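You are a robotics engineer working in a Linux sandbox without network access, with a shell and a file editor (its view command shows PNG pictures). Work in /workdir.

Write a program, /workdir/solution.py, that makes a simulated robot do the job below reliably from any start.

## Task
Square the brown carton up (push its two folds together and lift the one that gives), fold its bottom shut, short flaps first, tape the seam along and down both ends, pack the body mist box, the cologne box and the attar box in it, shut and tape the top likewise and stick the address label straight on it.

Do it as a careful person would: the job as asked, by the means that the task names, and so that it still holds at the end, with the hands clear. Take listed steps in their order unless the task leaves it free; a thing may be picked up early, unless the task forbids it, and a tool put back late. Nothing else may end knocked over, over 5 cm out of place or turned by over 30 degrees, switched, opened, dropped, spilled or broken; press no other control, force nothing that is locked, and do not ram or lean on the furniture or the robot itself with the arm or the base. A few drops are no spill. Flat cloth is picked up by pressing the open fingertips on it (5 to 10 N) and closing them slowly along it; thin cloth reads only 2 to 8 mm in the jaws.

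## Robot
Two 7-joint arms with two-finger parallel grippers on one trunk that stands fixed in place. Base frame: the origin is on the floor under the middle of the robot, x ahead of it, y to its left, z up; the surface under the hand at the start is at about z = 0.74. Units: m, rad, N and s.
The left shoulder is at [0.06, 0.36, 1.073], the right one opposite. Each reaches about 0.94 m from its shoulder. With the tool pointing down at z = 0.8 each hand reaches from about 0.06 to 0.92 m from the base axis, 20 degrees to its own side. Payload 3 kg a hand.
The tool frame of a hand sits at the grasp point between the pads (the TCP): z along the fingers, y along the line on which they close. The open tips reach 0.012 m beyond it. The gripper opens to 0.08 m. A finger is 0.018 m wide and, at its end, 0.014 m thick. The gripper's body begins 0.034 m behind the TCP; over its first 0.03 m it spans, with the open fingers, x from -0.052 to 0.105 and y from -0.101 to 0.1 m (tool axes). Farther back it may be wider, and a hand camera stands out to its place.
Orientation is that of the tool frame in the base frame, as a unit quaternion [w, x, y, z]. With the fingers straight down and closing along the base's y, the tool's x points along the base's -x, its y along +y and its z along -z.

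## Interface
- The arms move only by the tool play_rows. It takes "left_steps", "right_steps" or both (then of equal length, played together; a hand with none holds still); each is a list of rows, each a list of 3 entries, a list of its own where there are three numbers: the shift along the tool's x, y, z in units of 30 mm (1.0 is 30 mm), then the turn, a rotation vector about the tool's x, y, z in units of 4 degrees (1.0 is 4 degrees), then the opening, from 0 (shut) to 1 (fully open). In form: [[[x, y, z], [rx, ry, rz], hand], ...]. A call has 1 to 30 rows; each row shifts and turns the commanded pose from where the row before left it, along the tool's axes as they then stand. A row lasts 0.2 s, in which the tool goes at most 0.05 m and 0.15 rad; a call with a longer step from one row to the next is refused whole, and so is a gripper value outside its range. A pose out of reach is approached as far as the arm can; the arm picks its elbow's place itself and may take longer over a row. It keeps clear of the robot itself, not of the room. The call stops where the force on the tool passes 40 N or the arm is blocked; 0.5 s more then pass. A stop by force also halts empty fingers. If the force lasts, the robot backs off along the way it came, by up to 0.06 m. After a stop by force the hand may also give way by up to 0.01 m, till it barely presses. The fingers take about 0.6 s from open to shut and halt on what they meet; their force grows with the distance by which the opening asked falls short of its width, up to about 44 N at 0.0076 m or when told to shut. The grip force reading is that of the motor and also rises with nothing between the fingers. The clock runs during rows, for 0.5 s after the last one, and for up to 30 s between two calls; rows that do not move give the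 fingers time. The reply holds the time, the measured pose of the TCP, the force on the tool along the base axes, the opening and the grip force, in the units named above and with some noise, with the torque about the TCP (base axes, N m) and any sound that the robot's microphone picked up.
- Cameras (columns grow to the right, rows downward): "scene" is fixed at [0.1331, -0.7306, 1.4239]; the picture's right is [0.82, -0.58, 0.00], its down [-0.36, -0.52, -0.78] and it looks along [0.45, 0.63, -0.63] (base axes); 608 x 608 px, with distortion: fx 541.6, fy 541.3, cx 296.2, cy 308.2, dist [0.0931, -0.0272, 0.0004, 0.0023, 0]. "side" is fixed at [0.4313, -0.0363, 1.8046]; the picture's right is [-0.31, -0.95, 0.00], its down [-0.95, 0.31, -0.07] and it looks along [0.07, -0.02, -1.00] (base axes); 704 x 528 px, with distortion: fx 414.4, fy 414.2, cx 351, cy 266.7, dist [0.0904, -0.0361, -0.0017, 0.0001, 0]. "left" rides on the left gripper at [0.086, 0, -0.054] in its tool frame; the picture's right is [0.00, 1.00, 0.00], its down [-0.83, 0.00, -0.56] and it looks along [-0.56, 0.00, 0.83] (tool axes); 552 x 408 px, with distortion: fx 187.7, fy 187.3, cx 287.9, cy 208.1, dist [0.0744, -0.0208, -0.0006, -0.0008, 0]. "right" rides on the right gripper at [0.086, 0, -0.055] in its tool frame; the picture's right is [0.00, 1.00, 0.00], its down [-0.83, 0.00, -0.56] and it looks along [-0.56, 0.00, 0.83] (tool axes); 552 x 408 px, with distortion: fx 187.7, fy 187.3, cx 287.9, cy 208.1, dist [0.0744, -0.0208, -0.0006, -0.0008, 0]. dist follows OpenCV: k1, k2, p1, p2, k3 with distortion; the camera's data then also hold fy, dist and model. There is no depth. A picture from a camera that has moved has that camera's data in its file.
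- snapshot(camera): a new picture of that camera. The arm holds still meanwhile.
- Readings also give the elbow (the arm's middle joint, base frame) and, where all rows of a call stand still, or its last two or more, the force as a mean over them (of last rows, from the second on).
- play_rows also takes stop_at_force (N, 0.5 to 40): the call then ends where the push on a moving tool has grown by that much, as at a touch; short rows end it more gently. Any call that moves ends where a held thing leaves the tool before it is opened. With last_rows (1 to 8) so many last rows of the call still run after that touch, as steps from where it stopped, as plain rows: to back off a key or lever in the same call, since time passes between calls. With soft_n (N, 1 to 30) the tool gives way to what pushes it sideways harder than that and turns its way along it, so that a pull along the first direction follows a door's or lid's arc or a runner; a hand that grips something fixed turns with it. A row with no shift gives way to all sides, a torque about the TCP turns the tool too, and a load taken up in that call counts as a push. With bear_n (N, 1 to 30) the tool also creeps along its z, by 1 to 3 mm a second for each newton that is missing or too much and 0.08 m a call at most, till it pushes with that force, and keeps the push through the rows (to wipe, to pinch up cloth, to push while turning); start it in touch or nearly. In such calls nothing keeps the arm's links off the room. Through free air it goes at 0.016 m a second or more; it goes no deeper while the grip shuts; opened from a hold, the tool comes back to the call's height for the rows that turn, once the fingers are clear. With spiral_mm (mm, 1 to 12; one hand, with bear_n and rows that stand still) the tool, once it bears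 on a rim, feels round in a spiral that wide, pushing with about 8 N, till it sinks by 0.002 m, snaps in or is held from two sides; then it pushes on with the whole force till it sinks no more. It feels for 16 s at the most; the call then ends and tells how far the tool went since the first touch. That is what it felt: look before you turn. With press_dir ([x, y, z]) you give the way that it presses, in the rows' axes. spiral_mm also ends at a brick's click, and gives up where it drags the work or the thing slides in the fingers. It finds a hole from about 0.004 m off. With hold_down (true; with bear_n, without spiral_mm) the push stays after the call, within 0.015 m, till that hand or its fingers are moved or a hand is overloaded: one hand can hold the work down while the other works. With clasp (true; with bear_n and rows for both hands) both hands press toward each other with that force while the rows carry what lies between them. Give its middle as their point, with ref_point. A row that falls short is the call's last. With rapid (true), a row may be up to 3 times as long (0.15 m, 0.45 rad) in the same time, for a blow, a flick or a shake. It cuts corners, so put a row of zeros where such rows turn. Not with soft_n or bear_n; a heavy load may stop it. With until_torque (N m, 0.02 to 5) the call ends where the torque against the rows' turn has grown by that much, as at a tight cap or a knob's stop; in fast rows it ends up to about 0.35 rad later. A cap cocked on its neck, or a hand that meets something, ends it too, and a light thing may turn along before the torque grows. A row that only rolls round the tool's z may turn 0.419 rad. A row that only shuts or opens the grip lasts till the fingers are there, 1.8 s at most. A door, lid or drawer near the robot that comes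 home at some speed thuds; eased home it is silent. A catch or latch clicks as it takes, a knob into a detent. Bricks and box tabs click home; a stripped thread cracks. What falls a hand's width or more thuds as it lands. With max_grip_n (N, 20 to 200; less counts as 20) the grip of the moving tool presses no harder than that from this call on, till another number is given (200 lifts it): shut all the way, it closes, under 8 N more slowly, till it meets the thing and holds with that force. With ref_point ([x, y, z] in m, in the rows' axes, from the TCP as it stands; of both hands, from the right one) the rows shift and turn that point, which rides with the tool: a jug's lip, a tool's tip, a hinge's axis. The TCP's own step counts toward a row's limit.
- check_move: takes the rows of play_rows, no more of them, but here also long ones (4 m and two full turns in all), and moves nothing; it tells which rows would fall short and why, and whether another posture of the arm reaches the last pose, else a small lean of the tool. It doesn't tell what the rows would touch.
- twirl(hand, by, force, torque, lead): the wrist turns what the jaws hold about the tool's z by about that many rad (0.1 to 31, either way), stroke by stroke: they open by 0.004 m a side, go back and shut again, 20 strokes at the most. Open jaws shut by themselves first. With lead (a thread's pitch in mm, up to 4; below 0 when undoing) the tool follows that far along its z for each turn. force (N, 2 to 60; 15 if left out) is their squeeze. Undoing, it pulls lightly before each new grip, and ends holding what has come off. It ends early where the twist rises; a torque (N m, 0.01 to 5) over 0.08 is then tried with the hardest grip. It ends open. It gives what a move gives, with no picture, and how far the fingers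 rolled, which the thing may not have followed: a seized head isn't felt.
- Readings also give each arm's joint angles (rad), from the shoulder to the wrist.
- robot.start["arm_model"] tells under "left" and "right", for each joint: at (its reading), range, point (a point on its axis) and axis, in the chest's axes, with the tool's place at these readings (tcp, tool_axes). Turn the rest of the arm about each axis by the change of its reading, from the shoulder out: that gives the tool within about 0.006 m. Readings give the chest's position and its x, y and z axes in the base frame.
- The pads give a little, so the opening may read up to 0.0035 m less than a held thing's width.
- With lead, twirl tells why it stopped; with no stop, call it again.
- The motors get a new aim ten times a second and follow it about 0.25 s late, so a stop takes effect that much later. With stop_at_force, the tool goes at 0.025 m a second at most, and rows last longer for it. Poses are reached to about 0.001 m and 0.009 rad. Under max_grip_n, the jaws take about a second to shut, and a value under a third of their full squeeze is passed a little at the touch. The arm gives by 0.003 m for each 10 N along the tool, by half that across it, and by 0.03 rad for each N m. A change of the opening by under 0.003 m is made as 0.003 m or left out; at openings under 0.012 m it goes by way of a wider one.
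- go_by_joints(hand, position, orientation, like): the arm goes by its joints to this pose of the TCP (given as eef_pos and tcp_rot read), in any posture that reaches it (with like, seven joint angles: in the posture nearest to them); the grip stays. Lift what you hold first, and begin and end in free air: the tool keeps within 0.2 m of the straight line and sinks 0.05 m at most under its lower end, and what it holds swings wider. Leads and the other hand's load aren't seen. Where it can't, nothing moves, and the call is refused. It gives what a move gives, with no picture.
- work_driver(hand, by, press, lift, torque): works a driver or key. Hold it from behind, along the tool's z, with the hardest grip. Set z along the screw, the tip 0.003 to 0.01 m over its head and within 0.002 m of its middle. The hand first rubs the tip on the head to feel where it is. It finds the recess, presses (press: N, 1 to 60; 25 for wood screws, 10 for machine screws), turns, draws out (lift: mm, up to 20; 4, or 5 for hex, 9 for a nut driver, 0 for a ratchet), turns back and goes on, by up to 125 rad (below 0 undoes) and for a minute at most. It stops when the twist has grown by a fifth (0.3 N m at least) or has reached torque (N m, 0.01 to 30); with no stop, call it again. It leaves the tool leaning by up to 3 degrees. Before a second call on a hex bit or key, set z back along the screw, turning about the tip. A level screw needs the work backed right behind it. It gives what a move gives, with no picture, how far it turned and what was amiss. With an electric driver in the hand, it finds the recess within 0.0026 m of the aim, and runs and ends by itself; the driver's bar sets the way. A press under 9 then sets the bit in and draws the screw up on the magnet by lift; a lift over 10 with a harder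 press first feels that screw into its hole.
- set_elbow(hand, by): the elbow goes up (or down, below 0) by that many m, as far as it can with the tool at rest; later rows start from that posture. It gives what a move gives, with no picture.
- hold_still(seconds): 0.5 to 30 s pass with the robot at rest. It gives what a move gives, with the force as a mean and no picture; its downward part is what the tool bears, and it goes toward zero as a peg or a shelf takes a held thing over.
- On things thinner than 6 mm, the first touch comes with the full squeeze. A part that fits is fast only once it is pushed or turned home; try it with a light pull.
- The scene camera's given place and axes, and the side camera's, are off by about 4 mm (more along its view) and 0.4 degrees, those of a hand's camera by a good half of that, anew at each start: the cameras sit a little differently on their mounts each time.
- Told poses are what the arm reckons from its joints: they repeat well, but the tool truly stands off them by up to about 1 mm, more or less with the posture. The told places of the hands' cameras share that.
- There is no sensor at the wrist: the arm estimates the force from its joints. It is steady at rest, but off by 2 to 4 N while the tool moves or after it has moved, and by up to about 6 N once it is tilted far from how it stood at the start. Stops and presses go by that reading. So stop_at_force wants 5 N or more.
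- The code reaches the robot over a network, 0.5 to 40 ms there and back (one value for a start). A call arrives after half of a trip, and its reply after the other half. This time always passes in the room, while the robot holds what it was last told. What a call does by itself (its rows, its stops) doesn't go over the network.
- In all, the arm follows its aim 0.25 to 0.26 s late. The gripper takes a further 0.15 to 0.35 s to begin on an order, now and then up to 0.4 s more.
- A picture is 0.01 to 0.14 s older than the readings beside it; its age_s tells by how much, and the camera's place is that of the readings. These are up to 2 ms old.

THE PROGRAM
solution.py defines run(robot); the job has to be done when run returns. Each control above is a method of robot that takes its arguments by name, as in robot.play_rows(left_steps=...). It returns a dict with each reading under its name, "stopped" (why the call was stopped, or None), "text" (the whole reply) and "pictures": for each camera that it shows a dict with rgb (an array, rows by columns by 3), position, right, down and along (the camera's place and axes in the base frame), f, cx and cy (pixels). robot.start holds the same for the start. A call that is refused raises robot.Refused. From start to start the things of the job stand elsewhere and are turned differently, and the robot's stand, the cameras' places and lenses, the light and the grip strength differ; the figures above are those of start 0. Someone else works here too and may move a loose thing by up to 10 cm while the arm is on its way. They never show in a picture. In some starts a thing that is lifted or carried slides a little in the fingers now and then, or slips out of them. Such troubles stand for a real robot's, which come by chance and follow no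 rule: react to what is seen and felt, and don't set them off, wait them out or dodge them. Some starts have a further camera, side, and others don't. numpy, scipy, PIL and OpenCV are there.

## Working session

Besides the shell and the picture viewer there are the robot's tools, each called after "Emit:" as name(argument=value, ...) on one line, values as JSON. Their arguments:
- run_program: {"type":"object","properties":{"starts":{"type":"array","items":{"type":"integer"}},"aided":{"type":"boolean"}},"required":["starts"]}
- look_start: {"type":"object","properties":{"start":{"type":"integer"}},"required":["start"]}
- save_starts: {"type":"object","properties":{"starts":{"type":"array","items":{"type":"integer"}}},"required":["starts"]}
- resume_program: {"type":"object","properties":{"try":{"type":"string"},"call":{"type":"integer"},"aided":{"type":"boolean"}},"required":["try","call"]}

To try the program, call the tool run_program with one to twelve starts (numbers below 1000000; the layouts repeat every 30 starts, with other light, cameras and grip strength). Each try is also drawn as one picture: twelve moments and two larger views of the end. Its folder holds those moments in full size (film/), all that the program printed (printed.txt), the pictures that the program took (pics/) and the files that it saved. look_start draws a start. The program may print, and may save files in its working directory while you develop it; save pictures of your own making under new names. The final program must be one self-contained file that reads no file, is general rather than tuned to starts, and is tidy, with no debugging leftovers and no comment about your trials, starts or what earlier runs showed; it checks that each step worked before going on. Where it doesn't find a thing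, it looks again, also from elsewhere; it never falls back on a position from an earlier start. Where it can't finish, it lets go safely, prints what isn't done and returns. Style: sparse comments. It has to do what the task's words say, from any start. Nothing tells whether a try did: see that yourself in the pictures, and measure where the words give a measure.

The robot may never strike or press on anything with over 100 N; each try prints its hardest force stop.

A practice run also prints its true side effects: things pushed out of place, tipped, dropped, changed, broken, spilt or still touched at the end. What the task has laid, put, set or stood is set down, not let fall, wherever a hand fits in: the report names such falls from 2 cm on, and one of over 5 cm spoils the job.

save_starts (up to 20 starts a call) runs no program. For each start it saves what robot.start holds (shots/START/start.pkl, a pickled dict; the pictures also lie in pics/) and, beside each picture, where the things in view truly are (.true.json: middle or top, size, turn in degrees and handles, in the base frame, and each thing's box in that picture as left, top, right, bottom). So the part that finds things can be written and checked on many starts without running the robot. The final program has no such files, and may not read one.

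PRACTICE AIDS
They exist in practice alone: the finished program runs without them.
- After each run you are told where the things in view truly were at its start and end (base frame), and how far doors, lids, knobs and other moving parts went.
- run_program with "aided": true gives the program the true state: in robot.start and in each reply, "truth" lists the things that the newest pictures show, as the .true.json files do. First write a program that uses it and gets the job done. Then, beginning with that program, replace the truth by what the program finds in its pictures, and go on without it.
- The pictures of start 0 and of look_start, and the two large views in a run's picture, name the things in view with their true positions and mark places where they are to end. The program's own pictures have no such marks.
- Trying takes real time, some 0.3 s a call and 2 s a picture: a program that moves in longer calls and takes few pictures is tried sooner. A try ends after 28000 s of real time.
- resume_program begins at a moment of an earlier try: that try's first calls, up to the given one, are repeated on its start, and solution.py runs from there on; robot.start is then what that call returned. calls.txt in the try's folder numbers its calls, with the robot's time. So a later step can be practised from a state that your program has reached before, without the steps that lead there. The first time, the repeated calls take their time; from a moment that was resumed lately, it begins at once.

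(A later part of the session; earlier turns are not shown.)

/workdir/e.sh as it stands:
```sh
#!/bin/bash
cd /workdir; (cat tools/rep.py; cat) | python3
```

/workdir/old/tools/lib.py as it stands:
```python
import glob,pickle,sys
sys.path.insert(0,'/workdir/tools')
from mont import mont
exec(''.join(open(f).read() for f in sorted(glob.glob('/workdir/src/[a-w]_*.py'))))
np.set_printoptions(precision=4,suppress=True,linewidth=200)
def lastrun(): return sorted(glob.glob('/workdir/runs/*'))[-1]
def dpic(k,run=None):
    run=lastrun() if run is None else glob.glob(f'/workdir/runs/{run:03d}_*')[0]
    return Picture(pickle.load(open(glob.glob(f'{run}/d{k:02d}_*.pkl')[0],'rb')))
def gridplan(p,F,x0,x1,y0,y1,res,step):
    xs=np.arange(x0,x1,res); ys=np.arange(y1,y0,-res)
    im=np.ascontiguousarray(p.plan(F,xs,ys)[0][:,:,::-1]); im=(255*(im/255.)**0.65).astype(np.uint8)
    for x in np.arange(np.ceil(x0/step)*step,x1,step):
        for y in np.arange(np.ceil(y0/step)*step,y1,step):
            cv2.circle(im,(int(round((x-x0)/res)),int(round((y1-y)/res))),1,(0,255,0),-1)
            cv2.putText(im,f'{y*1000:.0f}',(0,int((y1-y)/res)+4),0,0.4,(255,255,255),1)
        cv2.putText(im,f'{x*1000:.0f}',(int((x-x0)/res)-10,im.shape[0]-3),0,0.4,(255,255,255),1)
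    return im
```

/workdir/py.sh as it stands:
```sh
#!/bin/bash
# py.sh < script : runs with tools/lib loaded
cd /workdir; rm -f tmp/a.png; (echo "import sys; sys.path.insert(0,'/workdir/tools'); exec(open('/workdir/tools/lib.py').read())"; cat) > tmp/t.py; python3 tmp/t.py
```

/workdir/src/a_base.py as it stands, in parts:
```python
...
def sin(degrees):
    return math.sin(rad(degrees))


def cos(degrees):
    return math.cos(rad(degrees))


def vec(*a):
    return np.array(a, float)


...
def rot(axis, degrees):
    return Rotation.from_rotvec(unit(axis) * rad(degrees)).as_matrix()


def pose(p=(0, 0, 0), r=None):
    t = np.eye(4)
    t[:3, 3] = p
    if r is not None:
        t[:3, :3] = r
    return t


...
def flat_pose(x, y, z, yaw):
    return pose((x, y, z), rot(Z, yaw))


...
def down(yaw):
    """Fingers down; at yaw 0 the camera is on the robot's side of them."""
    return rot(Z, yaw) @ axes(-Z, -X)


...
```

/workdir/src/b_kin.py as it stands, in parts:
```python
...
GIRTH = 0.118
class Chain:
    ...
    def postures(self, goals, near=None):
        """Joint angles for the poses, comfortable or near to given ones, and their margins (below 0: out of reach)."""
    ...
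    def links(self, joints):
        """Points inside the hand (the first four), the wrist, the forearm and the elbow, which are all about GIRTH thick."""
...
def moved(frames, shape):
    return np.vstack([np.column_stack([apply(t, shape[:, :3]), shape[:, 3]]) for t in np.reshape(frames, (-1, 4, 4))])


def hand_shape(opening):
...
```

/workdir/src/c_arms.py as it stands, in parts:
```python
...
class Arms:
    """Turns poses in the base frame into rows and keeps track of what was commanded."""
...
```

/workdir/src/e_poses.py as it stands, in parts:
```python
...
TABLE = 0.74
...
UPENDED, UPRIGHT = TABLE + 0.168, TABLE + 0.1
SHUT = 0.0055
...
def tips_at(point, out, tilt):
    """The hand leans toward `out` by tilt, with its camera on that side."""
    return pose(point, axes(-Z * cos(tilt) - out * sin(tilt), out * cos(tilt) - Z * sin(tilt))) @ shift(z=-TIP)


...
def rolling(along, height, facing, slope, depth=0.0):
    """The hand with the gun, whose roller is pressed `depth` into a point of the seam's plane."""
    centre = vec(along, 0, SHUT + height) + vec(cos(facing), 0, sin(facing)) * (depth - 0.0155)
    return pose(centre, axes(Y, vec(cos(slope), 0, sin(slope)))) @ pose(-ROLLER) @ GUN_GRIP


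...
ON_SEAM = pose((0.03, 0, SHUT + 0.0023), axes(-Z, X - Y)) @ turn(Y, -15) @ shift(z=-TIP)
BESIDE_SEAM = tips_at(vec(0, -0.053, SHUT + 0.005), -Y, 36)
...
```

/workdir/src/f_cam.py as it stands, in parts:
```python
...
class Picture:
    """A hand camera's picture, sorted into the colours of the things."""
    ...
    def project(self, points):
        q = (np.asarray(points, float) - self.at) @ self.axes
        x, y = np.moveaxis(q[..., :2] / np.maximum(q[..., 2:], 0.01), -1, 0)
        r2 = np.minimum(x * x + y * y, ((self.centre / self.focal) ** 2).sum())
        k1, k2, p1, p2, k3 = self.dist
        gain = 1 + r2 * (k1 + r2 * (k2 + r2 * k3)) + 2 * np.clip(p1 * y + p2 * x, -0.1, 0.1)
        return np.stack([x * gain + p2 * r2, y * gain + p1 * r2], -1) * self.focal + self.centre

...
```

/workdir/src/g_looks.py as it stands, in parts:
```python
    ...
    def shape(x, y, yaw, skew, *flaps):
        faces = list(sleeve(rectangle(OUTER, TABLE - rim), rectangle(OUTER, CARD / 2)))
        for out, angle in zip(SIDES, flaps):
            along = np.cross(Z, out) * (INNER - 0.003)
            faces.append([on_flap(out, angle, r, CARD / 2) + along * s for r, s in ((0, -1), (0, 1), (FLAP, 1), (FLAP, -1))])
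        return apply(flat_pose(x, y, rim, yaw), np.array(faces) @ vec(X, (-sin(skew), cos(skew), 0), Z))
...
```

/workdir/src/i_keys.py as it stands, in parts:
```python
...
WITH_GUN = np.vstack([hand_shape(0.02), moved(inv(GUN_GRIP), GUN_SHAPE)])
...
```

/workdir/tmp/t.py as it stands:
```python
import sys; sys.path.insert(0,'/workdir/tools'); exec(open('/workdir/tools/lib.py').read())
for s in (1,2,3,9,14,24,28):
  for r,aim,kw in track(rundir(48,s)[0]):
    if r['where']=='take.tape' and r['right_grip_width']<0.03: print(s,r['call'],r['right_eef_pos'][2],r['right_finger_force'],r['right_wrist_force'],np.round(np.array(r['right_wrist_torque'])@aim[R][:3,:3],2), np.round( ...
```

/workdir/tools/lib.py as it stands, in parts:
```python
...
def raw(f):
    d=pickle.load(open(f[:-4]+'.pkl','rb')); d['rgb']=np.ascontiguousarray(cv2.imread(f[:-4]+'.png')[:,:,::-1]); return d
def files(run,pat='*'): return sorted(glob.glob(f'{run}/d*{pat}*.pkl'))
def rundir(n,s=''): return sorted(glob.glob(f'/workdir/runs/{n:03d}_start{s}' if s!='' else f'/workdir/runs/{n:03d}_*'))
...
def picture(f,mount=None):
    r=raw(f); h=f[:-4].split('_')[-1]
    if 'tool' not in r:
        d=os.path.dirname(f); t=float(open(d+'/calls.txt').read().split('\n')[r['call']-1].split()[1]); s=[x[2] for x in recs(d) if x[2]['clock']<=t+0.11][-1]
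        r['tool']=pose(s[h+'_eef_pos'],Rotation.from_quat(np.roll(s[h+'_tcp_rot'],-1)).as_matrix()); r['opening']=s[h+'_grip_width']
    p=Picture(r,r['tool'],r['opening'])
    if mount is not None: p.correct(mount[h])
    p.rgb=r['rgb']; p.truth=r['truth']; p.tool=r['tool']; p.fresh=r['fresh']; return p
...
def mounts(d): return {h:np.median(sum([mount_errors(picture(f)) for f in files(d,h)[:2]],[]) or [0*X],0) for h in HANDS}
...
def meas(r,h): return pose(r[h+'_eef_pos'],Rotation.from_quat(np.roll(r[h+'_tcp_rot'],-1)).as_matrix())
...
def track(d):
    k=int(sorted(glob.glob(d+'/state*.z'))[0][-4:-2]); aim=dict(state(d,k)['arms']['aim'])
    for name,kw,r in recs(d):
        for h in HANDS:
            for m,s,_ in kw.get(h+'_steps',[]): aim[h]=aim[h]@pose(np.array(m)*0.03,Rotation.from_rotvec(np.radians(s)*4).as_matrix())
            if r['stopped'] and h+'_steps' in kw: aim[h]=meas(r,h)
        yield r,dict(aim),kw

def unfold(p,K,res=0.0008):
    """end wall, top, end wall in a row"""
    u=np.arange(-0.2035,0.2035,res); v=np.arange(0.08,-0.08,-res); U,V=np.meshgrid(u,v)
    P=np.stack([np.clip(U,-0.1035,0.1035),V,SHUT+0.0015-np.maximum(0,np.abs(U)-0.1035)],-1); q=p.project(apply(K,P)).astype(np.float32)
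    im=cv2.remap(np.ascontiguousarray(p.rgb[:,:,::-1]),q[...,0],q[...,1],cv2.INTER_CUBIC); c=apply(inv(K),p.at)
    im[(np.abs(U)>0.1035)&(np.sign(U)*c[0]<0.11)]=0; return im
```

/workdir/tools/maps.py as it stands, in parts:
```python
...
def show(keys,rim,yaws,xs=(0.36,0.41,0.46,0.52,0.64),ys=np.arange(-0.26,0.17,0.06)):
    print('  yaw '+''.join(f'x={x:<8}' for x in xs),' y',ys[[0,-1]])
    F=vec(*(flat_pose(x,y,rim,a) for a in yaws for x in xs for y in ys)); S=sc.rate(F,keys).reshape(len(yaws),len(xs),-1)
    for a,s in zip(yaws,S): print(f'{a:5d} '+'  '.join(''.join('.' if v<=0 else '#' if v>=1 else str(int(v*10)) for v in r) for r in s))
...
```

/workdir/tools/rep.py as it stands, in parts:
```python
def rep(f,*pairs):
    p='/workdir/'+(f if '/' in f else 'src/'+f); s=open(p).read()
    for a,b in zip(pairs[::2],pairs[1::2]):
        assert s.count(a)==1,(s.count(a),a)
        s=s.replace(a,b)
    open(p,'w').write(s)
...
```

```bash
cd /workdir
cat tools/maps.py; cat src/b_kin.py; sed -n '/def stands/,/def way/p;/def rate/,/^    def [a-z]*(/p' src/h_scene.py
```

```text
exec(open('/workdir/tools/lib.py').read())
class Rb: start=pickle.load(open('/workdir/shots/0/start.pkl','rb'))
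sc=Scene(Arms(Rb))
def show(keys,rim,yaws,xs=(0.36,0.41,0.46,0.52,0.64),ys=np.arange(-0.26,0.17,0.06)):
    print('  yaw '+''.join(f'x={x:<8}' for x in xs),' y',ys[[0,-1]])
    F=vec(*(flat_pose(x,y,rim,a) for a in yaws for x in xs for y in ys)); S=sc.rate(F,keys).reshape(len(yaws),len(xs),-1)
    for a,s in zip(yaws,S): print(f'{a:5d} '+'  '.join(''.join('.' if v<=0 else '#' if v>=1 else str(int(v*10)) for v in r) for r in s))
if __name__=='__main__':
    for st in sys.argv[1:]:
        print(st); rim,keys,_=STAGES[st]; show(keys,rim,{'erect':range(-156,-90,12),'turned':range(-108,-30,12),'pack':range(-156,-50,12)}.get(st,range(-204,-100,12)))
def why(keys,K):
    for i,key in enumerate(keys):
        out=[]; lk=[]
        for h,(t,_) in key.items():
            c=sc.arms.chains[h]; q,m=c.postures(K@t); mm=np.minimum(q-c.low,c.high-q)[0]; lk.append(c.links(q)[0])
            if m[0]<0.25: out.append(f'{h[0]}.q{mm.argmin()+1}={q[0,mm.argmin()]:.2f}({m[0]:.2f})')
        if len(lk)==2:
            d=np.linalg.norm(lk[0][:,None]-lk[1][None],axis=2); d[:4,:4]=1
            if d.min()-GIRTH<0.025: out.append(f'apart{tuple(map(int,np.unravel_index(d.argmin(),d.shape)))}={(d.min()-GIRTH)*1000:.0f}')
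        if out: print(f' [{i}]',*out,end='')
    print()


# ---------------------------------------------------------------- reach and clearance

EASY = vec(0.2, 0.0, 0.2, 2.2, 0.0, 1.2, -0.8)
EASE = vec(0.5, 0.5, 0.5, 0.25, 0.15, 0.25, 0)
GIRTH = 0.118


class Chain:
    """One arm's joints, from the model that the robot tells. Works on many poses at once."""

    def __init__(self, model, chest):
        self.at = np.array(model["at"])
        self.low, self.high = np.array(model["range"]).T
        self.points = np.array(model["point"]) + chest
        self.axes = np.array([unit(a) for a in model["axis"]])
        self.tool = pose(np.add(model["tcp"], chest), Rotation.from_matrix(np.array(model["tool_axes"]).T).as_matrix())

    def forward(self, joints):
        """The tool's places and axes, and each joint's point and axis."""
        r, p = np.tile(np.eye(3), (len(joints), 1, 1)), np.zeros((len(joints), 3))
        points, directions = [], []
        for point, axis, angles in zip(self.points, self.axes, (joints - self.at).T):
            points.append(r @ point + p)
            directions.append(r @ axis)
            r = r @ Rotation.from_rotvec(np.outer(angles, axis)).as_matrix()
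            p = points[-1] - r @ point
        return r @ self.tool[:3, 3] + p, r @ self.tool[:3, :3], np.stack(points, 1), np.stack(directions, 1)

    def postures(self, goals, near=None):
        """Joint angles for the poses, comfortable or near to given ones, and their margins (below 0: out of reach)."""
        goals = np.reshape(goals, (-1, 4, 4))
        q = np.tile(EASY, (len(goals), 1)) if near is None else np.array(near)
        for k in range(24):
            p, r, points, directions = self.forward(q)
            error = np.hstack([goals[:, :3, 3] - p, np.cross(r[:, :, 2], goals[:, :3, 2])])
            columns = np.concatenate([np.cross(directions, p[:, None] - points), directions], 2)
            free = (EASY - q) * EASE * (k < 18 and near is None)
            wanted = error - np.einsum("nji,nj->ni", columns, free)
            weights = np.linalg.solve(columns.transpose(0, 2, 1) @ columns + 1e-3 * np.eye(6), wanted[..., None])
            step = (columns @ weights)[..., 0] + free
            q += step / np.maximum(1, np.abs(step).max(1, keepdims=True) / 0.4)
            q[:, :6] = np.clip(q, self.low, self.high)[:, :6]
        p, r, _, directions = self.forward(q)
        sine = (np.cross(r[:, :, 0], goals[:, :3, 0]) * directions[:, 6]).sum(1)
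        twist = np.arctan2(sine, (r[:, :, 0] * goals[:, :3, 0]).sum(1))
        q[:, 6] = EASY[6] + wrap(q[:, 6] + twist - EASY[6], 2 * math.pi)
        bent = np.minimum(q[:, 3] - 0.8, q[:, 5] + 0.15)
        margin = np.minimum((np.minimum(q - self.low, self.high - q) * (1, 1, 1, 1.3, 1, 1, 1)).min(1), bent)
        return q, margin - 10 * np.linalg.norm(error, axis=1)

    def uncramped(self, poses):
        """The poses, moved away from the shoulder where the elbow could not bend enough for them."""
        poses = np.array(poses)
        for _ in range(6):
            cramped = np.flatnonzero(self.postures(poses)[0][:, 3] > self.high[3] - 0.01)
            if not len(cramped):
                break
            for k in cramped:
                poses[k, :2, 3] += 0.01 * unit((apply(poses[k], -0.21 * Z) - self.points[1])[:2])
        return poses

    def links(self, joints):
        """Points inside the hand (the first four), the wrist, the forearm and the elbow, which are all about GIRTH thick."""
        p, r, points, directions = self.forward(joints)
        wrist, along = points[:, 5], directions[:, 4]
        forearm = along * ((points[:, 3] - wrist) * along).sum(1, keepdims=True)
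        hand = [p + r @ (0, y, z) for y, z in ((-0.04, -0.1), (0.04, -0.1), (0, -0.15), (0, -0.21))]
        arm = [wrist + forearm * part + directions[:, 5] * aside
               for part, aside in ((0, 0), (0, 0.07), (0.2, 0.06), (0.4, 0.035), (0.6, 0), (0.8, 0))]
        return np.stack(hand + arm + [points[:, 3] + directions[:, 3] * aside for aside in (-0.055, 0, 0.055)], 1)


def grid(*ticks):
    return np.array(list(itertools.product(*ticks)), float)


def balls(points, radius):
    return np.column_stack([points, np.full(len(points), radius)])


def moved(frames, shape):
    return np.vstack([np.column_stack([apply(t, shape[:, :3]), shape[:, 3]]) for t in np.reshape(frames, (-1, 4, 4))])


def hand_shape(opening):
    finger = opening / 2 + 0.007
    return np.vstack([
        balls(grid([0], [-finger, finger], [0.004, -0.012, -0.028]), 0.01),
        balls(grid([-0.011, 0.011], np.linspace(-0.091, 0.091, 11), [-0.044]), 0.01),
        balls(grid([0], np.linspace(-0.075, 0.075, 5), [-0.075]), 0.028),
        balls([(-0.034, 0, -0.064), (0.097, 0, -0.067)], 0.024),
        balls(grid([0], [0], [-0.14, -0.21]), 0.065)])


def clearance(shape, blocks):
    """The least distance between balls and blocks, each given as its middle's pose and its half size."""
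    least = 1.0
    for frame, half in blocks:
        q = np.abs(apply(inv(frame), shape[:, :3])) - half
        least = min(least, (np.linalg.norm(np.maximum(q, 0), axis=1) + np.minimum(q.max(1), 0) - shape[:, 3]).min())
    return least
    def rate(self, frames, keys, body=None, blocks=None):
        """How well the keys, given in each of the frames, are reached clear of the things and the other arm. 1 is ample."""
        frames = np.reshape(frames, (-1, 4, 4))
        blocks = self.blocks("flat carton", *BOXES) if blocks is None else blocks
        shape = np.vstack([room_for(pose(), keys)] + ([] if body is None else [body]))
        scores = np.minimum(1, [clearance(moved(frame, shape), blocks) / 0.015 for frame in frames])
        for key in keys:
            hopeful, links = scores > -1, []
            if not hopeful.any():
                break
            for hand, (t, _) in key.items():
                joints, margins = self.arms.chains[hand].postures(frames[hopeful] @ t)
                scores[hopeful] = np.minimum(scores[hopeful], margins / 0.25)
                links.append(self.arms.chains[hand].links(joints))
            if len(links) == 2:
                apart = np.linalg.norm(links[0][:, :, None] - links[1][:, None], axis=3)
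                apart[:, :4, :4] = 1
                scores[hopeful] = np.minimum(scores[hopeful], (apart.min((1, 2)) - GIRTH) / 0.025)
        return np.maximum(scores, -1)

    def way(self, start, goal, body):
    def stands(self, rim, yaws):
        """Places where the carton could stand on the table."""
        places = grid((0.008, 0.025, 0.045, 0.07, 0.1, 0.13), np.arange(-0.29, min(0.26, self.left - 0.13), 0.03), yaws)
        return vec(*(flat_pose(self.near + 0.1 * abs(cos(yaw)) + 0.07 * abs(sin(yaw)) + x, y, rim, yaw) for x, y, yaw in places))

    def parking(self, name, grip, room, later):
        """A spot of bare table outside the room, where the box can be put with that grip and later be taken from."""
        blocks = self.around(name)
        room = room[room[:, 2] - room[:, 3] < TABLE + 0.06]
        on_table = ndimage.binary_erosion(self.top & (XS[:, None] > self.near) & (YS < self.left), iterations=13)
        frames = vec(*(flat_pose(XS[i], YS[j], TABLE, yaw) for i, j in 6 * np.argwhere(on_table[::6, ::6])
                       if XS[i] < 0.93 and YS[j] > 0 for yaw in range(0, 360, 45)))
        frames = frames[self.arms.chains[L].postures(above(frames @ grip, 0.2))[1] > 0.1]
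        scores = vec(*(min(clearance(room, [(t @ shift(z=BOX[2]), BOX)]), clearance(moved(t, BOX_SHAPE), blocks)) for t in frames))
        best = np.argsort(-scores)[:max(100, np.sum(scores > 0.025))]
        frames, scores = frames[best], (scores[best] - 0.01) / 0.025
        again = np.max([self.rate(frames @ g, AT_BOX, blocks=self.blocks(name, "flat carton") + later) for g in PACKING_GRIPS], 0)
        scores = np.min([scores, again, self.rate(frames @ grip, AT_BOX, blocks=blocks)], 0)
        return frames[np.argmax(np.interp(scores, (-1, 0.5, 0.9), (-6, 0, 0.2)) + frames[:, 1, 3] + 0.3 * frames[:, 0, 3])]


def near_to(place, radius):
    return np.hypot(XS[:, None] - place[0, 3], YS - place[1, 3]) < radius


def choose(frames, scores, start):
    """The best of the frames, the nearer to start the better."""
    return frames[np.argmax(scores - [d + 0.1 * a for d, a in (gap(start, frame) for frame in frames)])]


def carton_blocks(carton, flaps):
    spread = FLAP * np.sin(np.radians(np.maximum(0, np.negative(flaps)))).reshape(2, 2).max(1)
    return [(carton @ shift(z=-0.1), OUTER + Z * 0.1), (carton @ shift(z=FLAP / 2), OUTER + (*spread, FLAP / 2))]
```

```bash
cd /workdir && cat > tmp/m1.py <<'E'
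import sys; sys.argv=sys.argv[:1]
exec(open('/workdir/tools/maps.py').read())
def keys(tilt,s1,s2,left=True):
    global GUN_GRIP
    GUN_GRIP=pose((-0.04,-0.0175,0.029),rot(Y,-tilt)@down(0))
    pts=[(ON_SEAM,(-0.1035,-0.045,0,s1,-0.02)),(ON_SEAM,(-0.1035,-0.005,0,s1)),(ON_SEAM,(-0.06,0,-90,-85)),(BESIDE_SEAM,(0.1035,-0.045,-180,s2)),(BESIDE_SEAM,(0.1035,-0.005,-180,s2)),(BESIDE_SEAM,(0.1035,-0.045,-180,-125,-0.03))]
    return [{**({L:(l,hand_shape(0.08))} if left else {}),R:(rolling(*p),hand_shape(0.02))} for l,p in pts]
if __name__=='__main__':
  for a in (0,-65,-142),(16,-65,-142),(16,-40,-155):
    print(a); show(keys(*a),UPENDED,range(-204,-100,12),xs=(0.33,0.38,0.43,0.48,0.53,0.64))
E
python3 tmp/m1.py
```

```text
(0, -65, -142)
  yaw x=0.33    x=0.38    x=0.43    x=0.48    x=0.53    x=0.64      y [-0.26  0.16]
 -204 ........  ........  ........  ........  ........  07##62..
 -192 ........  ........  ........  ....20..  ....6630  15663...
 -180 ........  ........  .....064  .....4##  0...39#2  ........
 -168 ........  ......11  ......57  60...3#.  #74450..  ........
 -156 ........  ......0.  301..06.  525661..  .31.....  ........
 -144 ........  #...025.  4..254..  ........  ........  ........
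 -132 #2......  ##......  ..0.....  ........  ........  ........
 -120 6552....  7410....  ........  ........  ........  ........
 -108 0002....  2.......  ........  ........  ........  ........
(16, -65, -142)
  yaw x=0.33    x=0.38    x=0.43    x=0.48    x=0.53    x=0.64      y [-0.26  0.16]
 -204 ........  ........  ........  ........  ........  073.....
 -192 ........  ........  ........  ........  ...0....  ........
 -180 ........  ........  ........  .....3..  ....295.  ........
 -168 ........  ......20  ......47  .....02.  4.......  ........
 -156 ........  ........  ......0.  320.....  ........  ........
 -144 ........  #.......  5..10...  ........  ........  ........
 -132 92......  ##......  0.......  ........  ........  ........
 -120 2122....  553.....  ........  ........  ........  ........
 -108 ........  ........  ........  ........  ........  ........
(16, -40, -155)
  yaw x=0.33    x=0.38    x=0.43    x=0.48    x=0.53    x=0.64      y [-0.26  0.16]
 -204 ........  ........  ........  ........  ........  ........
 -192 ........  ........  ........  ........  ........  ........
 -180 ........  ........  ........  ........  ........  ........
 -168 ........  ........  ........  ........  ........  ........
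 -156 ........  ........  ........  ........  ........  ........
 -144 ........  ........  ........  ........  ........  ........
 -132 .2......  ........  ........  ........  ........  ........
 -120 ........  ........  ........  ........  ........  ........
 -108 ........  ........  ........  ........  ........  ........
```

```bash
cd /workdir && P=12 python3 tools/roll2.py 048_start7 0;  P=12 python3 tools/roll2.py 048_start9 0 | cut -c1-700; P=13 python3 tools/roll2.py 048_start14 0; grep -E 'is_taped' runs/048_start28/log.txt; P=13 python3 tools/roll2.py 048_start28 1
```

```text
048_start7 (0.426,0.032,-143) err 0,2,2.3 skew 1 [71, 89, 79, 84] 
#156 L26 G38 -132,-45 l0.0 F-0 T0 | -122,-45 l0.8 F0 T9 | -121,-46 l2.3 F1 T41 | -120,-47 l4.0 F2 T63 rip | -120,-48 l5.1 F4 T75 | -119,-46 l5.8 F3 T87 | -119,-27 l6.4 F4 T92 rip | -118,-7 l5.5 F4 T94 rip | 
#165 L27 G38 -101,17 l-0.0 F0 T0 w226 | -101,15 l6.1 F9 T88 w226 | -93,16 l5.5 F10 T8 w234 | -72,19 l4.7 F10 T18 w254 rw=89 | -28,24 l1.8 F-0 T24 w235 bb=41 K[331,127,861]y-159 | -29,23 l2.1 F1 T24 w235 | 9,23 l3.0 F0 T7 w246 bb=19 K[340,153,861]y-176 | 9,22 l3.3 F0 T1 w246 | 9,22 l3.8 F0 T0 w246 | 9,22 l3.5 F0 T10 w246 | 9,21 l3.9 F0 T9 w246 | 44,21 l5.4 F0 T32 w275 bb=-11 K[341,155,861]y-179 | 79,29 l6.9 F6 T25 w234 snap  bb=-32 | 109,30 l4.1 F3 T93 K[341,152,861]y-176 | 109,29 l4.8 F2 T84 | 109,28 l5.0 F4 T73 | 109,28 l5.4 F4 T72 | 109,27 l5.8 F5 T63 |
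048_start9 (0.528,-0.181,-161) err -1,0,-0.1 skew 2 [85, 85, 79, 81] 
#160 L12 G24 -130,-46 l0.0 F-0 T0 w220 | -120,-46 l0.3 F-0 T7 w220 | -120,-47 l3.5 F4 T41 w220 | -119,-44 l4.4 F2 T63 w220 | -116,-44 l3.7 F4 T64 rip | -115,-44 l4.0 F6 T58 w224 | -115,-25 l3.5 F3 T53 w224 rip | -116,-6 l3.9 F3 T69 w224 | 
#169 L10 G24 -93,20 l-0.0 F0 T0 w220 rip  fb=87 | -95,15 l3.5 F5 T35 w220 bb=90 fb=90 | -94,14 l3.5 F5 T38 | -94,14 l3.9 F5 T38 | -95,12 l3.4 F5 T47 w226 | -80,13 l3.2 F4 T44 w226 rip | -61,13 l3.6 F5 T44 w228 rip | -26,15 l4.2 F12 T16 w230 rip, rip | 8,17 l3.8 F9 T53 w220 rip | 43,16 l3.2 F8 T63 rip, rip | 75,14 l2.2 F5 T70 rip | 75,14 l3.2 F9 T71 | 100,12 l1.2 F4 T63 w224 rip, rip | 100,12 l1.7 F4 T65 w224 | 100,12 l2.2 F6 T77 w224 |
048_start14 (0.446,0.043,-155) err 1,3,0.1 skew 2 [85, 86, 87, 86] 
#166 L18 G25 -131,-45 l0.0 F-0 T0 | -122,-45 l0.5 F0 T5 | -119,-45 l0.9 F1 T6 | -119,-46 l3.2 F5 T38 | -118,-42 l4.0 F5 T64 | -117,-43 l4.9 F6 T59 rip | -116,-24 l3.7 F4 T70 w224 rip | -116,-24 l4.4 F4 T66 w224 | -115,-5 l4.0 F4 T62 w224 rip | 
#194 L18 G25 127,-8 l-0.0 F0 T0 | 120,-7 l2.3 F4 T33 | 118,-6 l3.0 F3 T44 rip | 117,-6 l3.8 F2 T49 w224 | 115,-6 l3.0 F3 T48 w226 | 115,-24 l2.3 F2 T38 w226 | 115,-42 l2.1 F3 T41 w226 | 113,-43 l1.5 F2 T25 w226 | 113,-43 l1.8 F3 T29 w226 | 113,-42 l2.3 F2 T40 w226 snap |
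#200 is_taped.g t=385.5 L[0.5069,-0.1188,1.0498] F[0,2,0] w0.08 R[0.6351,-0.5846,1.0493] F[1,1,-1] w0.0418 
#201 is_taped.g t=388.3 L[0.6414,-0.1184,1.0499] F[-1,2,3] w0.08 R[0.4021,-0.219,1.0492] F[-1,-1,-1] w0.08 
#202 is_taped.g t=390.0 L[0.6418,-0.1178,0.9553] F[0,1,4] w0.08 R[0.4025,-0.2191,0.9539] F[0,0,1] w0.08 
pic 32 is_taped.g left 
pic 33 is_taped.g right 
@is_taped 33 True
#439 is_taped.g t=827.8 L[0.4837,0.1341,1.0503] F[0,0,-1] w0.08 R[0.6375,-0.5852,1.0506] F[0,-1,-2] w0.0418 
#440 is_taped.g t=831.9 L[0.6187,0.0807,1.0495] F[0,2,0] w0.08 R[0.3589,0.0687,1.0531] F[-1,0,1] w0.08 
#441 is_taped.g t=834.1 L[0.6192,0.0813,0.8865] F[0,2,4] w0.08 R[0.3561,0.067,0.8865] F[0,-1,2] w0.08 
pic 72 is_taped.g left 
pic 73 is_taped.g right 
@is_taped 73 False
#522 is_taped.g t=968.4 L[0.4843,0.134,1.0498] F[0,2,1] w0.08 R[0.637,-0.5848,1.0513] F[1,2,0] w0.0418 
#523 is_taped.g t=972.6 L[0.6192,0.081,1.0503] F[1,2,3] w0.08 R[0.3551,0.0678,1.0508] F[1,-1,-1] w0.08 
#524 is_taped.g t=974.8 L[0.6193,0.0803,0.8876] F[-1,0,2] w0.08 R[0.3549,0.0679,0.8884] F[-1,1,0] w0.08 
pic 81 is_taped.g left 
pic 82 is_taped.g right 
@is_taped 82 False
#600 is_taped.g t=1103.2 L[0.4845,0.1342,1.0506] F[0,2,0] w0.08 R[0.6389,-0.5853,1.0503] F[2,-1,0] w0.0418 
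#601 is_taped.g t=1107.3 L[0.6192,0.0807,1.0504] F[1,3,2] w0.08 R[0.3554,0.0672,1.0506] F[0,-1,0] w0.08 
#602 is_taped.g t=1109.5 L[0.6195,0.0798,0.8879] F[2,2,3] w0.08 R[0.3551,0.0678,0.8871] F[-1,0,1] w0.08 
pic 90 is_taped.g left 
pic 91 is_taped.g right 
@is_taped 91 False
#684 is_taped.g t=1244.5 L[0.485,0.133,1.0508] F[-1,1,0] w0.08 R[0.641,-0.5852,1.0499] F[0,1,-1] w0.0418 
#685 is_taped.g t=1248.6 L[0.6195,0.0815,1.05] F[1,3,1] w0.08 R[0.3561,0.066,1.0501] F[0,0,1] w0.08 
#686 is_taped.g t=1250.8 L[0.6197,0.0813,0.8874] F[0,1,2] w0.08 R[0.3562,0.0658,0.8876] F[-1,0,1] w0.08 
pic 99 is_taped.g left 
pic 100 is_taped.g right 
@is_taped 100 False
048_start28 (0.488,0.074,-177) err -0,2,-1.0 skew 1 [85, 89, 94, 90] 
#397 L22 G30 -130,-45 l0.0 F-0 T0 w220 | -120,-45 l0.1 F-1 T4 w220 | -120,-46 l3.6 F1 T63 w220 rip | -119,-47 l5.4 F4 T88 w220 | -117,-44 l5.5 F4 T75 w223 | -117,-26 l5.3 F4 T84 w223 rip | -117,-7 l5.4 F3 T72 w223 rip | 
#422 L18 G29 126,-10 l-0.0 F0 T0 w220 | 119,-9 l3.1 F5 T53 w220 rip | 119,-9 l4.2 F6 T51 w220 | 119,-28 l4.3 F4 T46 w220 rip | 118,-27 l4.7 F5 T51 w220 | 118,-46 l4.8 F4 T60 w220 rip, snap, rip | 116,-46 l3.9 F5 T48 w223 | 116,-46 l3.9 F4 T64 w223 | 116,-45 l4.5 F4 T67 w223 snap |
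```

```bash
cd /workdir && sed -n '/def is_taped/,/def is_packed/p' src/h_scene.py; grep -E '^!?#(14[0-9]|16[3-7]) ' runs/048_start7/log.txt | cut -c1-170 | grep '|'; ./py.sh <<'E'
d=rundir(48,28)[0]; m=mounts(d); ims=[]
for f in files(d,'is_taped')[2:6]:
    p=picture(f,m); K=raw(f)['belief'][0]
    u=unfold(p,K); ims.append(np.vstack([np.ascontiguousarray(p.rgb[:,:,::-1])[:, :u.shape[1]],u]))
cv2.imwrite('tmp/a.png',np.hstack(ims[:2]))
E
```

```text
    def is_taped(self):
        """Looks from both ends whether the seam and the end walls' middles are more orange than the card beside them."""
        views = {}
        for hand, out in zip(HANDS, (-X, X)):
            frames = vec(*(self.carton @ turn(Z, yaw, out * 0.1) @ tips_at(out * 0.13 + Z * height, out, tilt)
                           for height, tilt, yaw in grid((0.035, 0.07), (10, -10), (0, 30, -30))))
            scores = self.rate(frames, [{hand: (pose(), hand_shape(0.08))}], blocks=self.blocks())
            views[hand] = frames[np.minimum(scores, 0.7).argmax()]
        self.arms.reach(**views, grip=0.08)
        half = vec(*((along, 0, SHUT) for along in np.linspace(0.01, 0.09, 5)), *((OUTER[0], 0, z) for z in (-0.008, -0.026)))
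        warmth = vec(*(p.warmth(apply(self.carton, half[:, None] * (end, 1, 1) + np.outer((-0.04, -0.008, 0, 0.008, 0.04), Y)))
                       for p, end in zip(self.shoot(*HANDS), (-1, 1))))
        contrast = np.median(warmth[..., 1:4], -1) - warmth[..., ::4].mean(-1)
        return contrast.min() > 0.1

    def is_packed(self, name):
#163 roll.tape t=329.3 R[0.6022,0.1656,1.0337] F[4,2,-8] w0.0221 heard: rip | gun=[601,165,990]y-142t90
#164 roll.tape t=330.8 R[0.6012,0.1653,1.0529] F[3,4,-8] w0.0222 heard: rip | gun=[600,165,1009]y-142t90
#165 hop.tape t=334.1 R[0.5692,0.1404,1.0908] F[5,4,-8] w0.0226 | gun=[575,145,1048]y-140t89
#166 roll.tape t=335.2 R[0.5686,0.1408,1.0891] F[4,3,2] w0.0226 | gun=[574,145,1046]y-140t89
#167 roll.tape t=336.9 R[0.5484,0.1243,1.0979] F[10,6,2] w0.0234 | gun=[559,132,1057]y-137t89
```

View /workdir/tmp/a.png

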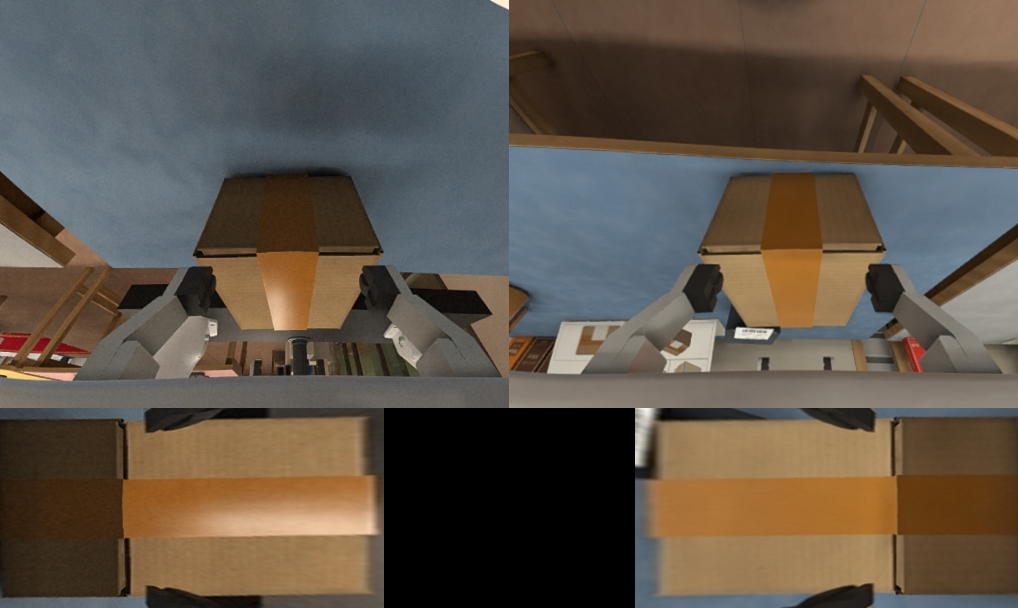

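```bash
cd /workdir && ./py.sh <<'E'
class Rb: start=pickle.load(open('/workdir/shots/0/start.pkl','rb'))
A=Arms(Rb)
for s,lo,hi in (7,163,172),(2,164,170),(24,171,177):
  for r,aim,kw in track(rundir(48,s)[0]):
    if lo<=r['call']<=hi:
        lk=[A.chains[h].links(np.array([r[h+'_joint angles']]))[0] for h in HANDS]; d=np.linalg.norm(lk[0][:,None]-lk[1][None],axis=2)
        print(s,r['call'],r['where'],np.round(r['left_wrist_force']),np.round(r['right_wrist_force']),np.unravel_index(d.argmin(),d.shape)[0],np.unravel_index(d.argmin(),d.shape)[1],round((d.min()-GIRTH)*1000))
for s in 5,19:
  rs=list(track(rundir(48,s)[0])); k=[i for i,(r,_,_) in enumerate(rs) if r['stopped'] and 'touch' in r['where']][0]
  for r,aim,kw in rs[k-2:k+1]:
        lk=[A.chains[h].links(np.array([r[h+'_joint angles']]))[0] for h in HANDS]; d=np.linalg.norm(lk[0][:,None]-lk[1][None],axis=2)
        print(s,r['call'],r['where'],r['right_eef_pos'],r['left_eef_pos'],np.round(r['left_wrist_force']),np.round(r['right_wrist_force']),*np.unravel_index(d.argmin(),d.shape),round((d.min()-GIRTH)*1000))
        g=moved(meas(r,R),WITH_GUN); e=np.linalg.norm(lk[0][:,None]-g[None,:,:3],axis=2)-g[:,3]-GIRTH/2; print('  gun',*np.unravel_index(e.argmin(),e.shape),round(e.min()*1000),len(hand_shape(0.02)))
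E
ls runs/048_start7/film runs/048_start5/*fail*
```

```text
7 163 roll.tape [-3. -3. 26.] [ 4.  2. -8.] 3 12 96
7 164 roll.tape [-3. -3. 26.] [ 3.  4. -8.] 3 12 101
7 165 hop.tape [-3. -3. 27.] [ 5.  4. -8.] 1 0 128
7 166 roll.tape [-3. -3. 26.] [4. 3. 2.] 1 0 127
7 167 roll.tape [-3. -2. 27.] [10.  6.  2.] 1 0 111
7 168 roll.tape [-3. -3. 27.] [8. 7. 3.] 2 0 91
7 169 tape.shut [-1. -2. -0.] [-1. -1. -8.] 1 0 84
7 170 tape.shut [-1. -2.  1.] [-1.  0. -7.] 1 0 121
7 171 tape.shut [ 0. -3.  4.] [-1. -1. -7.] 1 0 124
7 172 hold.tape [ 0. -1.  7.] [-1. -1. -7.] 1 0 124
2 164 roll.tape [ 1.  2. 16.] [ 4.  4. -4.] 3 12 120
2 165 roll.tape [ 1.  2. 16.] [ 5.  4. -5.] 3 12 125
2 166 hop.tape [ 1.  2. 16.] [ 1.  1. -3.] 1 0 126
2 167 roll.tape [ 2.  2. 16.] [1. 0. 8.] 1 0 124
2 168 roll.tape [ 2.  2. 16.] [3. 3. 6.] 1 0 106
2 169 roll.tape [ 1.  2. 16.] [2. 2. 7.] 2 0 85
2 170 tape.shut [ 1. -0. -2.] [2. 3. 8.] 1 0 79
24 171 roll.tape [ 1. -0. 20.] [ 4.  6. -5.] 3 12 143
24 172 roll.tape [ 0. -0. 20.] [ 5.  7. -4.] 1 0 147
24 173 hop.tape [ 1. -0. 20.] [-2.  1. -4.] 1 0 122
24 174 roll.tape [ 1.  0. 20.] [0. 1. 7.] 1 0 122
24 175 roll.tape [ 1.  0. 20.] [1. 1. 6.] 1 0 104
24 176 roll.tape [ 1.  1. 20.] [-0.  3.  6.] 2 0 82
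24 177 tape.shut [1. 1. 0.] [-1.  2.  5.] 0 0 77
5 185 touch.tape [0.4679, -0.4538, 1.1471] [0.3199, -0.1399, 0.9277] [-1.  3. 18.] [ 3.  0. -4.] 3 6 202
  gun 3 27 209 37
5 186 touch.tape [0.4338, 0.1232, 1.1474] [0.3199, -0.1399, 0.9277] [-2.  4. 19.] [ 0.  2. -3.] 3 12 56
  gun 6 6 74 37
5 187 touch.tape [0.4344, 0.1229, 1.0198] [0.3171, -0.1382, 0.9279] [-2. -0.  5.] [ 2.  4. -1.] 3 12 14
  gun 5 17 107 37
19 164 touch.tape [0.464, -0.5524, 1.148] [0.3549, -0.256, 0.9273] [-0.  1. 18.] [ 1. -2. -4.] 3 6 183
  gun 3 27 173 37
19 165 touch.tape [0.5061, -0.0162, 1.1483] [0.3549, -0.256, 0.9273] [-0.  0. 17.] [ 3. -1. -6.] 3 11 55
  gun 5 6 82 37
19 166 touch.tape [0.5068, -0.0176, 1.0271] [0.3532, -0.2551, 0.9273] [-2. -1.  8.] [ 4.  1. -7.] 3 12 21
  gun 5 17 105 37
runs/048_start5/d012_fail_scene.pkl
runs/048_start5/d012_fail_scene.png
runs/048_start5/d039_fail_scene.pkl
runs/048_start5/d039_fail_scene.png

runs/048_start7/film:
00_0s.png
01_42s.png
02_66s.png
03_94s.png
04_122s.png
05_156s.png
06_185s.png
07_225s.png
08_272s.png
09_339s.png
10_400s.png
11_445s.png
```

```bash
cd /workdir && ./py.sh <<'E'
class Rb: start=pickle.load(open('/workdir/shots/0/start.pkl','rb'))
A=Arms(Rb)
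for s in 5,19:
  rs=list(track(rundir(48,s)[0])); k=[i for i,(r,_,_) in enumerate(rs) if r['stopped'] and 'touch' in r['where']][0]
  r,aim,kw=rs[k]
  for h in HANDS: print(h,np.round(r[h+'_joint angles'],2),A.chains[h].postures(meas(r,h))[0][0].round(2))
  for qs in ([np.array([r[h+'_joint angles']]) for h in HANDS],[A.chains[h].postures(meas(r,h))[0] for h in HANDS]):
    lk=[A.chains[h].links(q)[0] for h,q in zip(HANDS,qs)]; d=np.linalg.norm(lk[0][:,None]-lk[1][None],axis=2)-GIRTH
    print([(int(i),int(j),round(d[i,j]*1000)) for i,j in np.argwhere(d<0.045)], lk[0][3],lk[1][12])
  for r,_,_ in rs[k+1:k+5]: print(r['where'],r['stopped'],r['right_eef_pos'],r['left_eef_pos'],np.round(r['left_wrist_force']),np.round(r['right_wrist_force']))
E
python3 -c "
import cv2,glob,numpy as np
cv2.imwrite('tmp/a.png',np.hstack([cv2.imread(sorted(glob.glob(f'runs/048_start{s}/*fail_scene.png'))[-1]) for s in (5,19)]))"
```

```text
left [ 0.62  0.28  0.54  2.15 -0.55  0.83  1.92] [ 0.63  0.28  0.53  2.15 -0.54  0.83  1.92]
right [0.21 0.86 0.51 1.42 0.9  1.87 1.38] [0.28 0.83 0.4  1.42 0.96 1.91 1.36]
[(3, 11, 33), (3, 12, 14)] [ 0.2687 -0.1594  1.1311] [ 0.305  -0.217   1.2445]
[(3, 11, 26), (3, 12, 7)] [ 0.2691 -0.1597  1.1312] [ 0.2967 -0.2044  1.2452]
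let_go None [0.4353, 0.1215, 1.0203] [0.3178, -0.1383, 0.9286] [-3.  2.  5.] [ 2.  4. -2.]
let_go None [0.4353, 0.1215, 1.0203] [0.3178, -0.1383, 0.9286] [-3.  2.  5.] [ 2.  4. -2.]
let_go stopped in row 1 (left hand): the arm was blocked (hand on the other arm); the commanded pose is now the measured one [0.4357, 0.1212, 1.0206] [0.3171, -0.1381, 0.9291] [-2.  0.  5.] [ 2.  3. -2.]
left [ 0.84  0.58  0.4   1.67 -0.58  0.97  1.77] [ 0.8   0.59  0.44  1.67 -0.61  0.98  1.78]
right [-0.08  0.78  0.51  1.54  0.83  1.95  1.32] [0.08 0.73 0.3  1.53 0.93 2.03 1.26]
[(3, 11, 24), (3, 12, 21)] [ 0.3025 -0.2691  1.1311] [ 0.3198 -0.292   1.2672]
[(3, 10, 37), (3, 11, 18), (3, 12, 19), (4, 12, 39), (5, 12, 36)] [ 0.3024 -0.2691  1.1306] [ 0.3107 -0.2628  1.2667]
let_go None [0.5069, -0.018, 1.027] [0.3534, -0.2552, 0.9274] [-1. -2. 10.] [ 3.  0. -6.]
let_go None [0.5069, -0.018, 1.027] [0.3534, -0.2552, 0.9274] [-1. -2. 10.] [ 3.  0. -6.]
let_go None [0.5062, -0.0174, 1.0386] [0.3549, -0.2563, 0.9301] [-2.  0.  3.] [ 3.  0. -6.]
```

View /workdir/tmp/a.png

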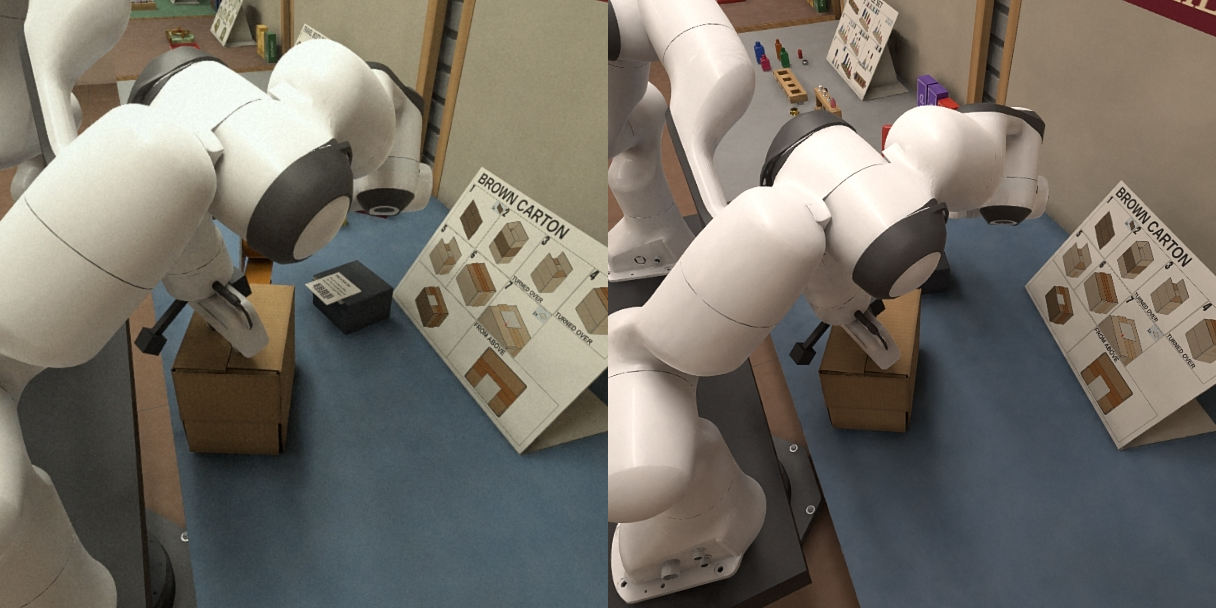

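```bash
cd /workdir && ./e.sh <<'E'
rep('b_kin.py',"(0, -0.15), (0, -0.21))]","(0, -0.17), (0, -0.235))]")
E
cat > tmp/m2.py <<'E'
import sys
exec(open('/workdir/tmp/m1.py').read().split("if __name__=='__main__':\n  for")[0])
for psi,tilt in (-45,15),(-45,30),(-60,30):
    ON_SEAM=tips_at(vec(0.03,0,SHUT+0.009*sin(tilt)),vec(cos(psi),sin(psi),0),tilt)
    print(psi,tilt); show(keys(0,-65,-142),UPENDED,range(-204,-100,12),xs=(0.33,0.38,0.43,0.48,0.53,0.64))
for K in (0.38,-0.08,-144),(0.38,-0.08,-132),(0.38,0.04,-132),(0.43,-0.14,-144),(0.43,-0.08,-156),(0.48,-0.08,-144),(0.48,-0.08,-168),(0.64,-0.1,-180):
    print(K,end=''); why(keys(0,-65,-142),flat_pose(*K[:2],UPENDED,K[2]))
E
python3 tmp/m2.py
```

```text
-45 15
  yaw x=0.33    x=0.38    x=0.43    x=0.48    x=0.53    x=0.64      y [-0.26  0.16]
 -204 ........  ........  ........  ........  ........  07##62..
 -192 ........  ........  ........  ....20..  ....6630  15663...
 -180 ........  ........  .....064  .....4##  0...39#2  ........
 -168 ........  ......11  ......57  60...3#.  #74450..  ........
 -156 ........  ......0.  301..06.  .25661..  .31.....  ........
 -144 ........  8...025.  ...254..  ........  ........  ........
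 -132 #2......  22......  ........  ........  ........  ........
 -120 6552....  ........  ........  ........  ........  ........
 -108 00......  ........  ........  ........  ........  ........
-45 30
  yaw x=0.33    x=0.38    x=0.43    x=0.48    x=0.53    x=0.64      y [-0.26  0.16]
 -204 ........  ........  ........  ........  ........  07##62..
 -192 ........  ........  ........  ....20..  ....6630  15663...
 -180 ........  ........  .....054  .....36#  0...3472  ........
 -168 ........  ........  ........  60...3..  #74450..  ........
 -156 ........  ......0.  301..01.  525661..  .31.....  ........
 -144 ........  #...025.  8..254..  ........  ........  ........
 -132 22......  97......  003.....  ........  ........  ........
 -120 1.......  1210....  ........  ........  ........  ........
 -108 ........  ........  ........  ........  ........  ........
-60 30
  yaw x=0.33    x=0.38    x=0.43    x=0.48    x=0.53    x=0.64      y [-0.26  0.16]
 -204 ........  ........  ........  ........  ........  07##62..
 -192 ........  ........  ........  ....20..  ....6630  15663...
 -180 ........  ........  .....064  .....4##  0...39#2  ........
 -168 ........  .......3  ......5#  60...37.  #74440..  ........
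 -156 ........  ........  301.....  525661..  431.....  ........
 -144 ........  #...021.  8..254..  .1......  ........  ........
 -132 82......  ##......  26#.....  ........  ........  ........
 -120 6552....  6880....  ........  ........  ........  ........
 -108 20001...  ........  ........  ........  ........  ........
(0.38, -0.08, -144) [3] l.q4=2.79(-0.17) r.q4=2.98(0.07) [4] l.q4=2.79(-0.17) r.q4=2.99(0.06) [5] l.q4=2.79(-0.17) r.q4=2.96(0.10)
(0.38, -0.08, -132) [3] l.q6=-0.39(-0.24) [4] l.q6=-0.39(-0.24) [5] l.q6=-0.39(-0.24)
(0.38, 0.04, -132) [0] r.q7=1.57(0.18) [3] l.q4=3.04(-0.62) [4] l.q4=3.04(-0.62) [5] l.q4=3.04(-0.62)
(0.43, -0.14, -144) [3] l.q6=-0.23(-0.08) [4] l.q6=-0.23(-0.08) [5] l.q6=-0.23(-0.08)
(0.43, -0.08, -156) [3] l.q4=2.44(0.22) r.q4=3.04(-0.12) [4] l.q4=2.44(0.22) r.q4=3.04(-0.27) [5] l.q4=2.44(0.22) r.q4=3.03(0.00)
(0.48, -0.08, -144) [0] r.q7=1.59(0.09) [3] l.q6=-0.23(-0.08) [4] l.q6=-0.23(-0.08) [5] l.q6=-0.23(-0.08)
(0.48, -0.08, -168) [0] l.q6=0.01(0.16) [1] l.q6=0.01(0.16) [2] l.q6=0.01(0.16) [3] r.q4=3.04(-0.27) [4] r.q4=3.04(-0.43) [5] r.q4=3.04(-0.15)
(0.64, -0.1, -180) [0] r.q7=1.74(-0.47) [1] r.q7=1.75(-0.21)
```

```bash
cd /workdir && ./py.sh <<'E'
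import json
ims=[]
for s in range(30):
    f=f'shots/{s}/start.pkl'
    if not os.path.exists(f): print('no',s); continue
    st=pickle.load(open(f,'rb')); T=None
    cam='side' if 'side' in st['pictures'] else 'right'
    r=st['pictures'][cam]
    p=Picture(r,meas(st,R),0.08); p.rgb=r['rgb']
    xs=np.arange(1.1,0.1,-0.006); ys=np.arange(-0.3,-1.3,-0.006); U,V=np.meshgrid(xs,ys,indexing='ij')
    q=p.project(np.stack([U,V,0*U+TABLE],-1)).astype(np.float32); im=cv2.remap(np.ascontiguousarray(p.rgb[:,:,::-1]),q[...,0],q[...,1],cv2.INTER_LINEAR)
    cv2.putText(im,str(s),(2,12),0,0.45,(0,255,0),1); ims.append(im)
while len(ims)%8: ims.append(0*ims[0])
cv2.imwrite('tmp/a.png',np.vstack([np.hstack(ims[k:k+8]) for k in range(0,len(ims),8)]))
E
```

```text
(no output)
```

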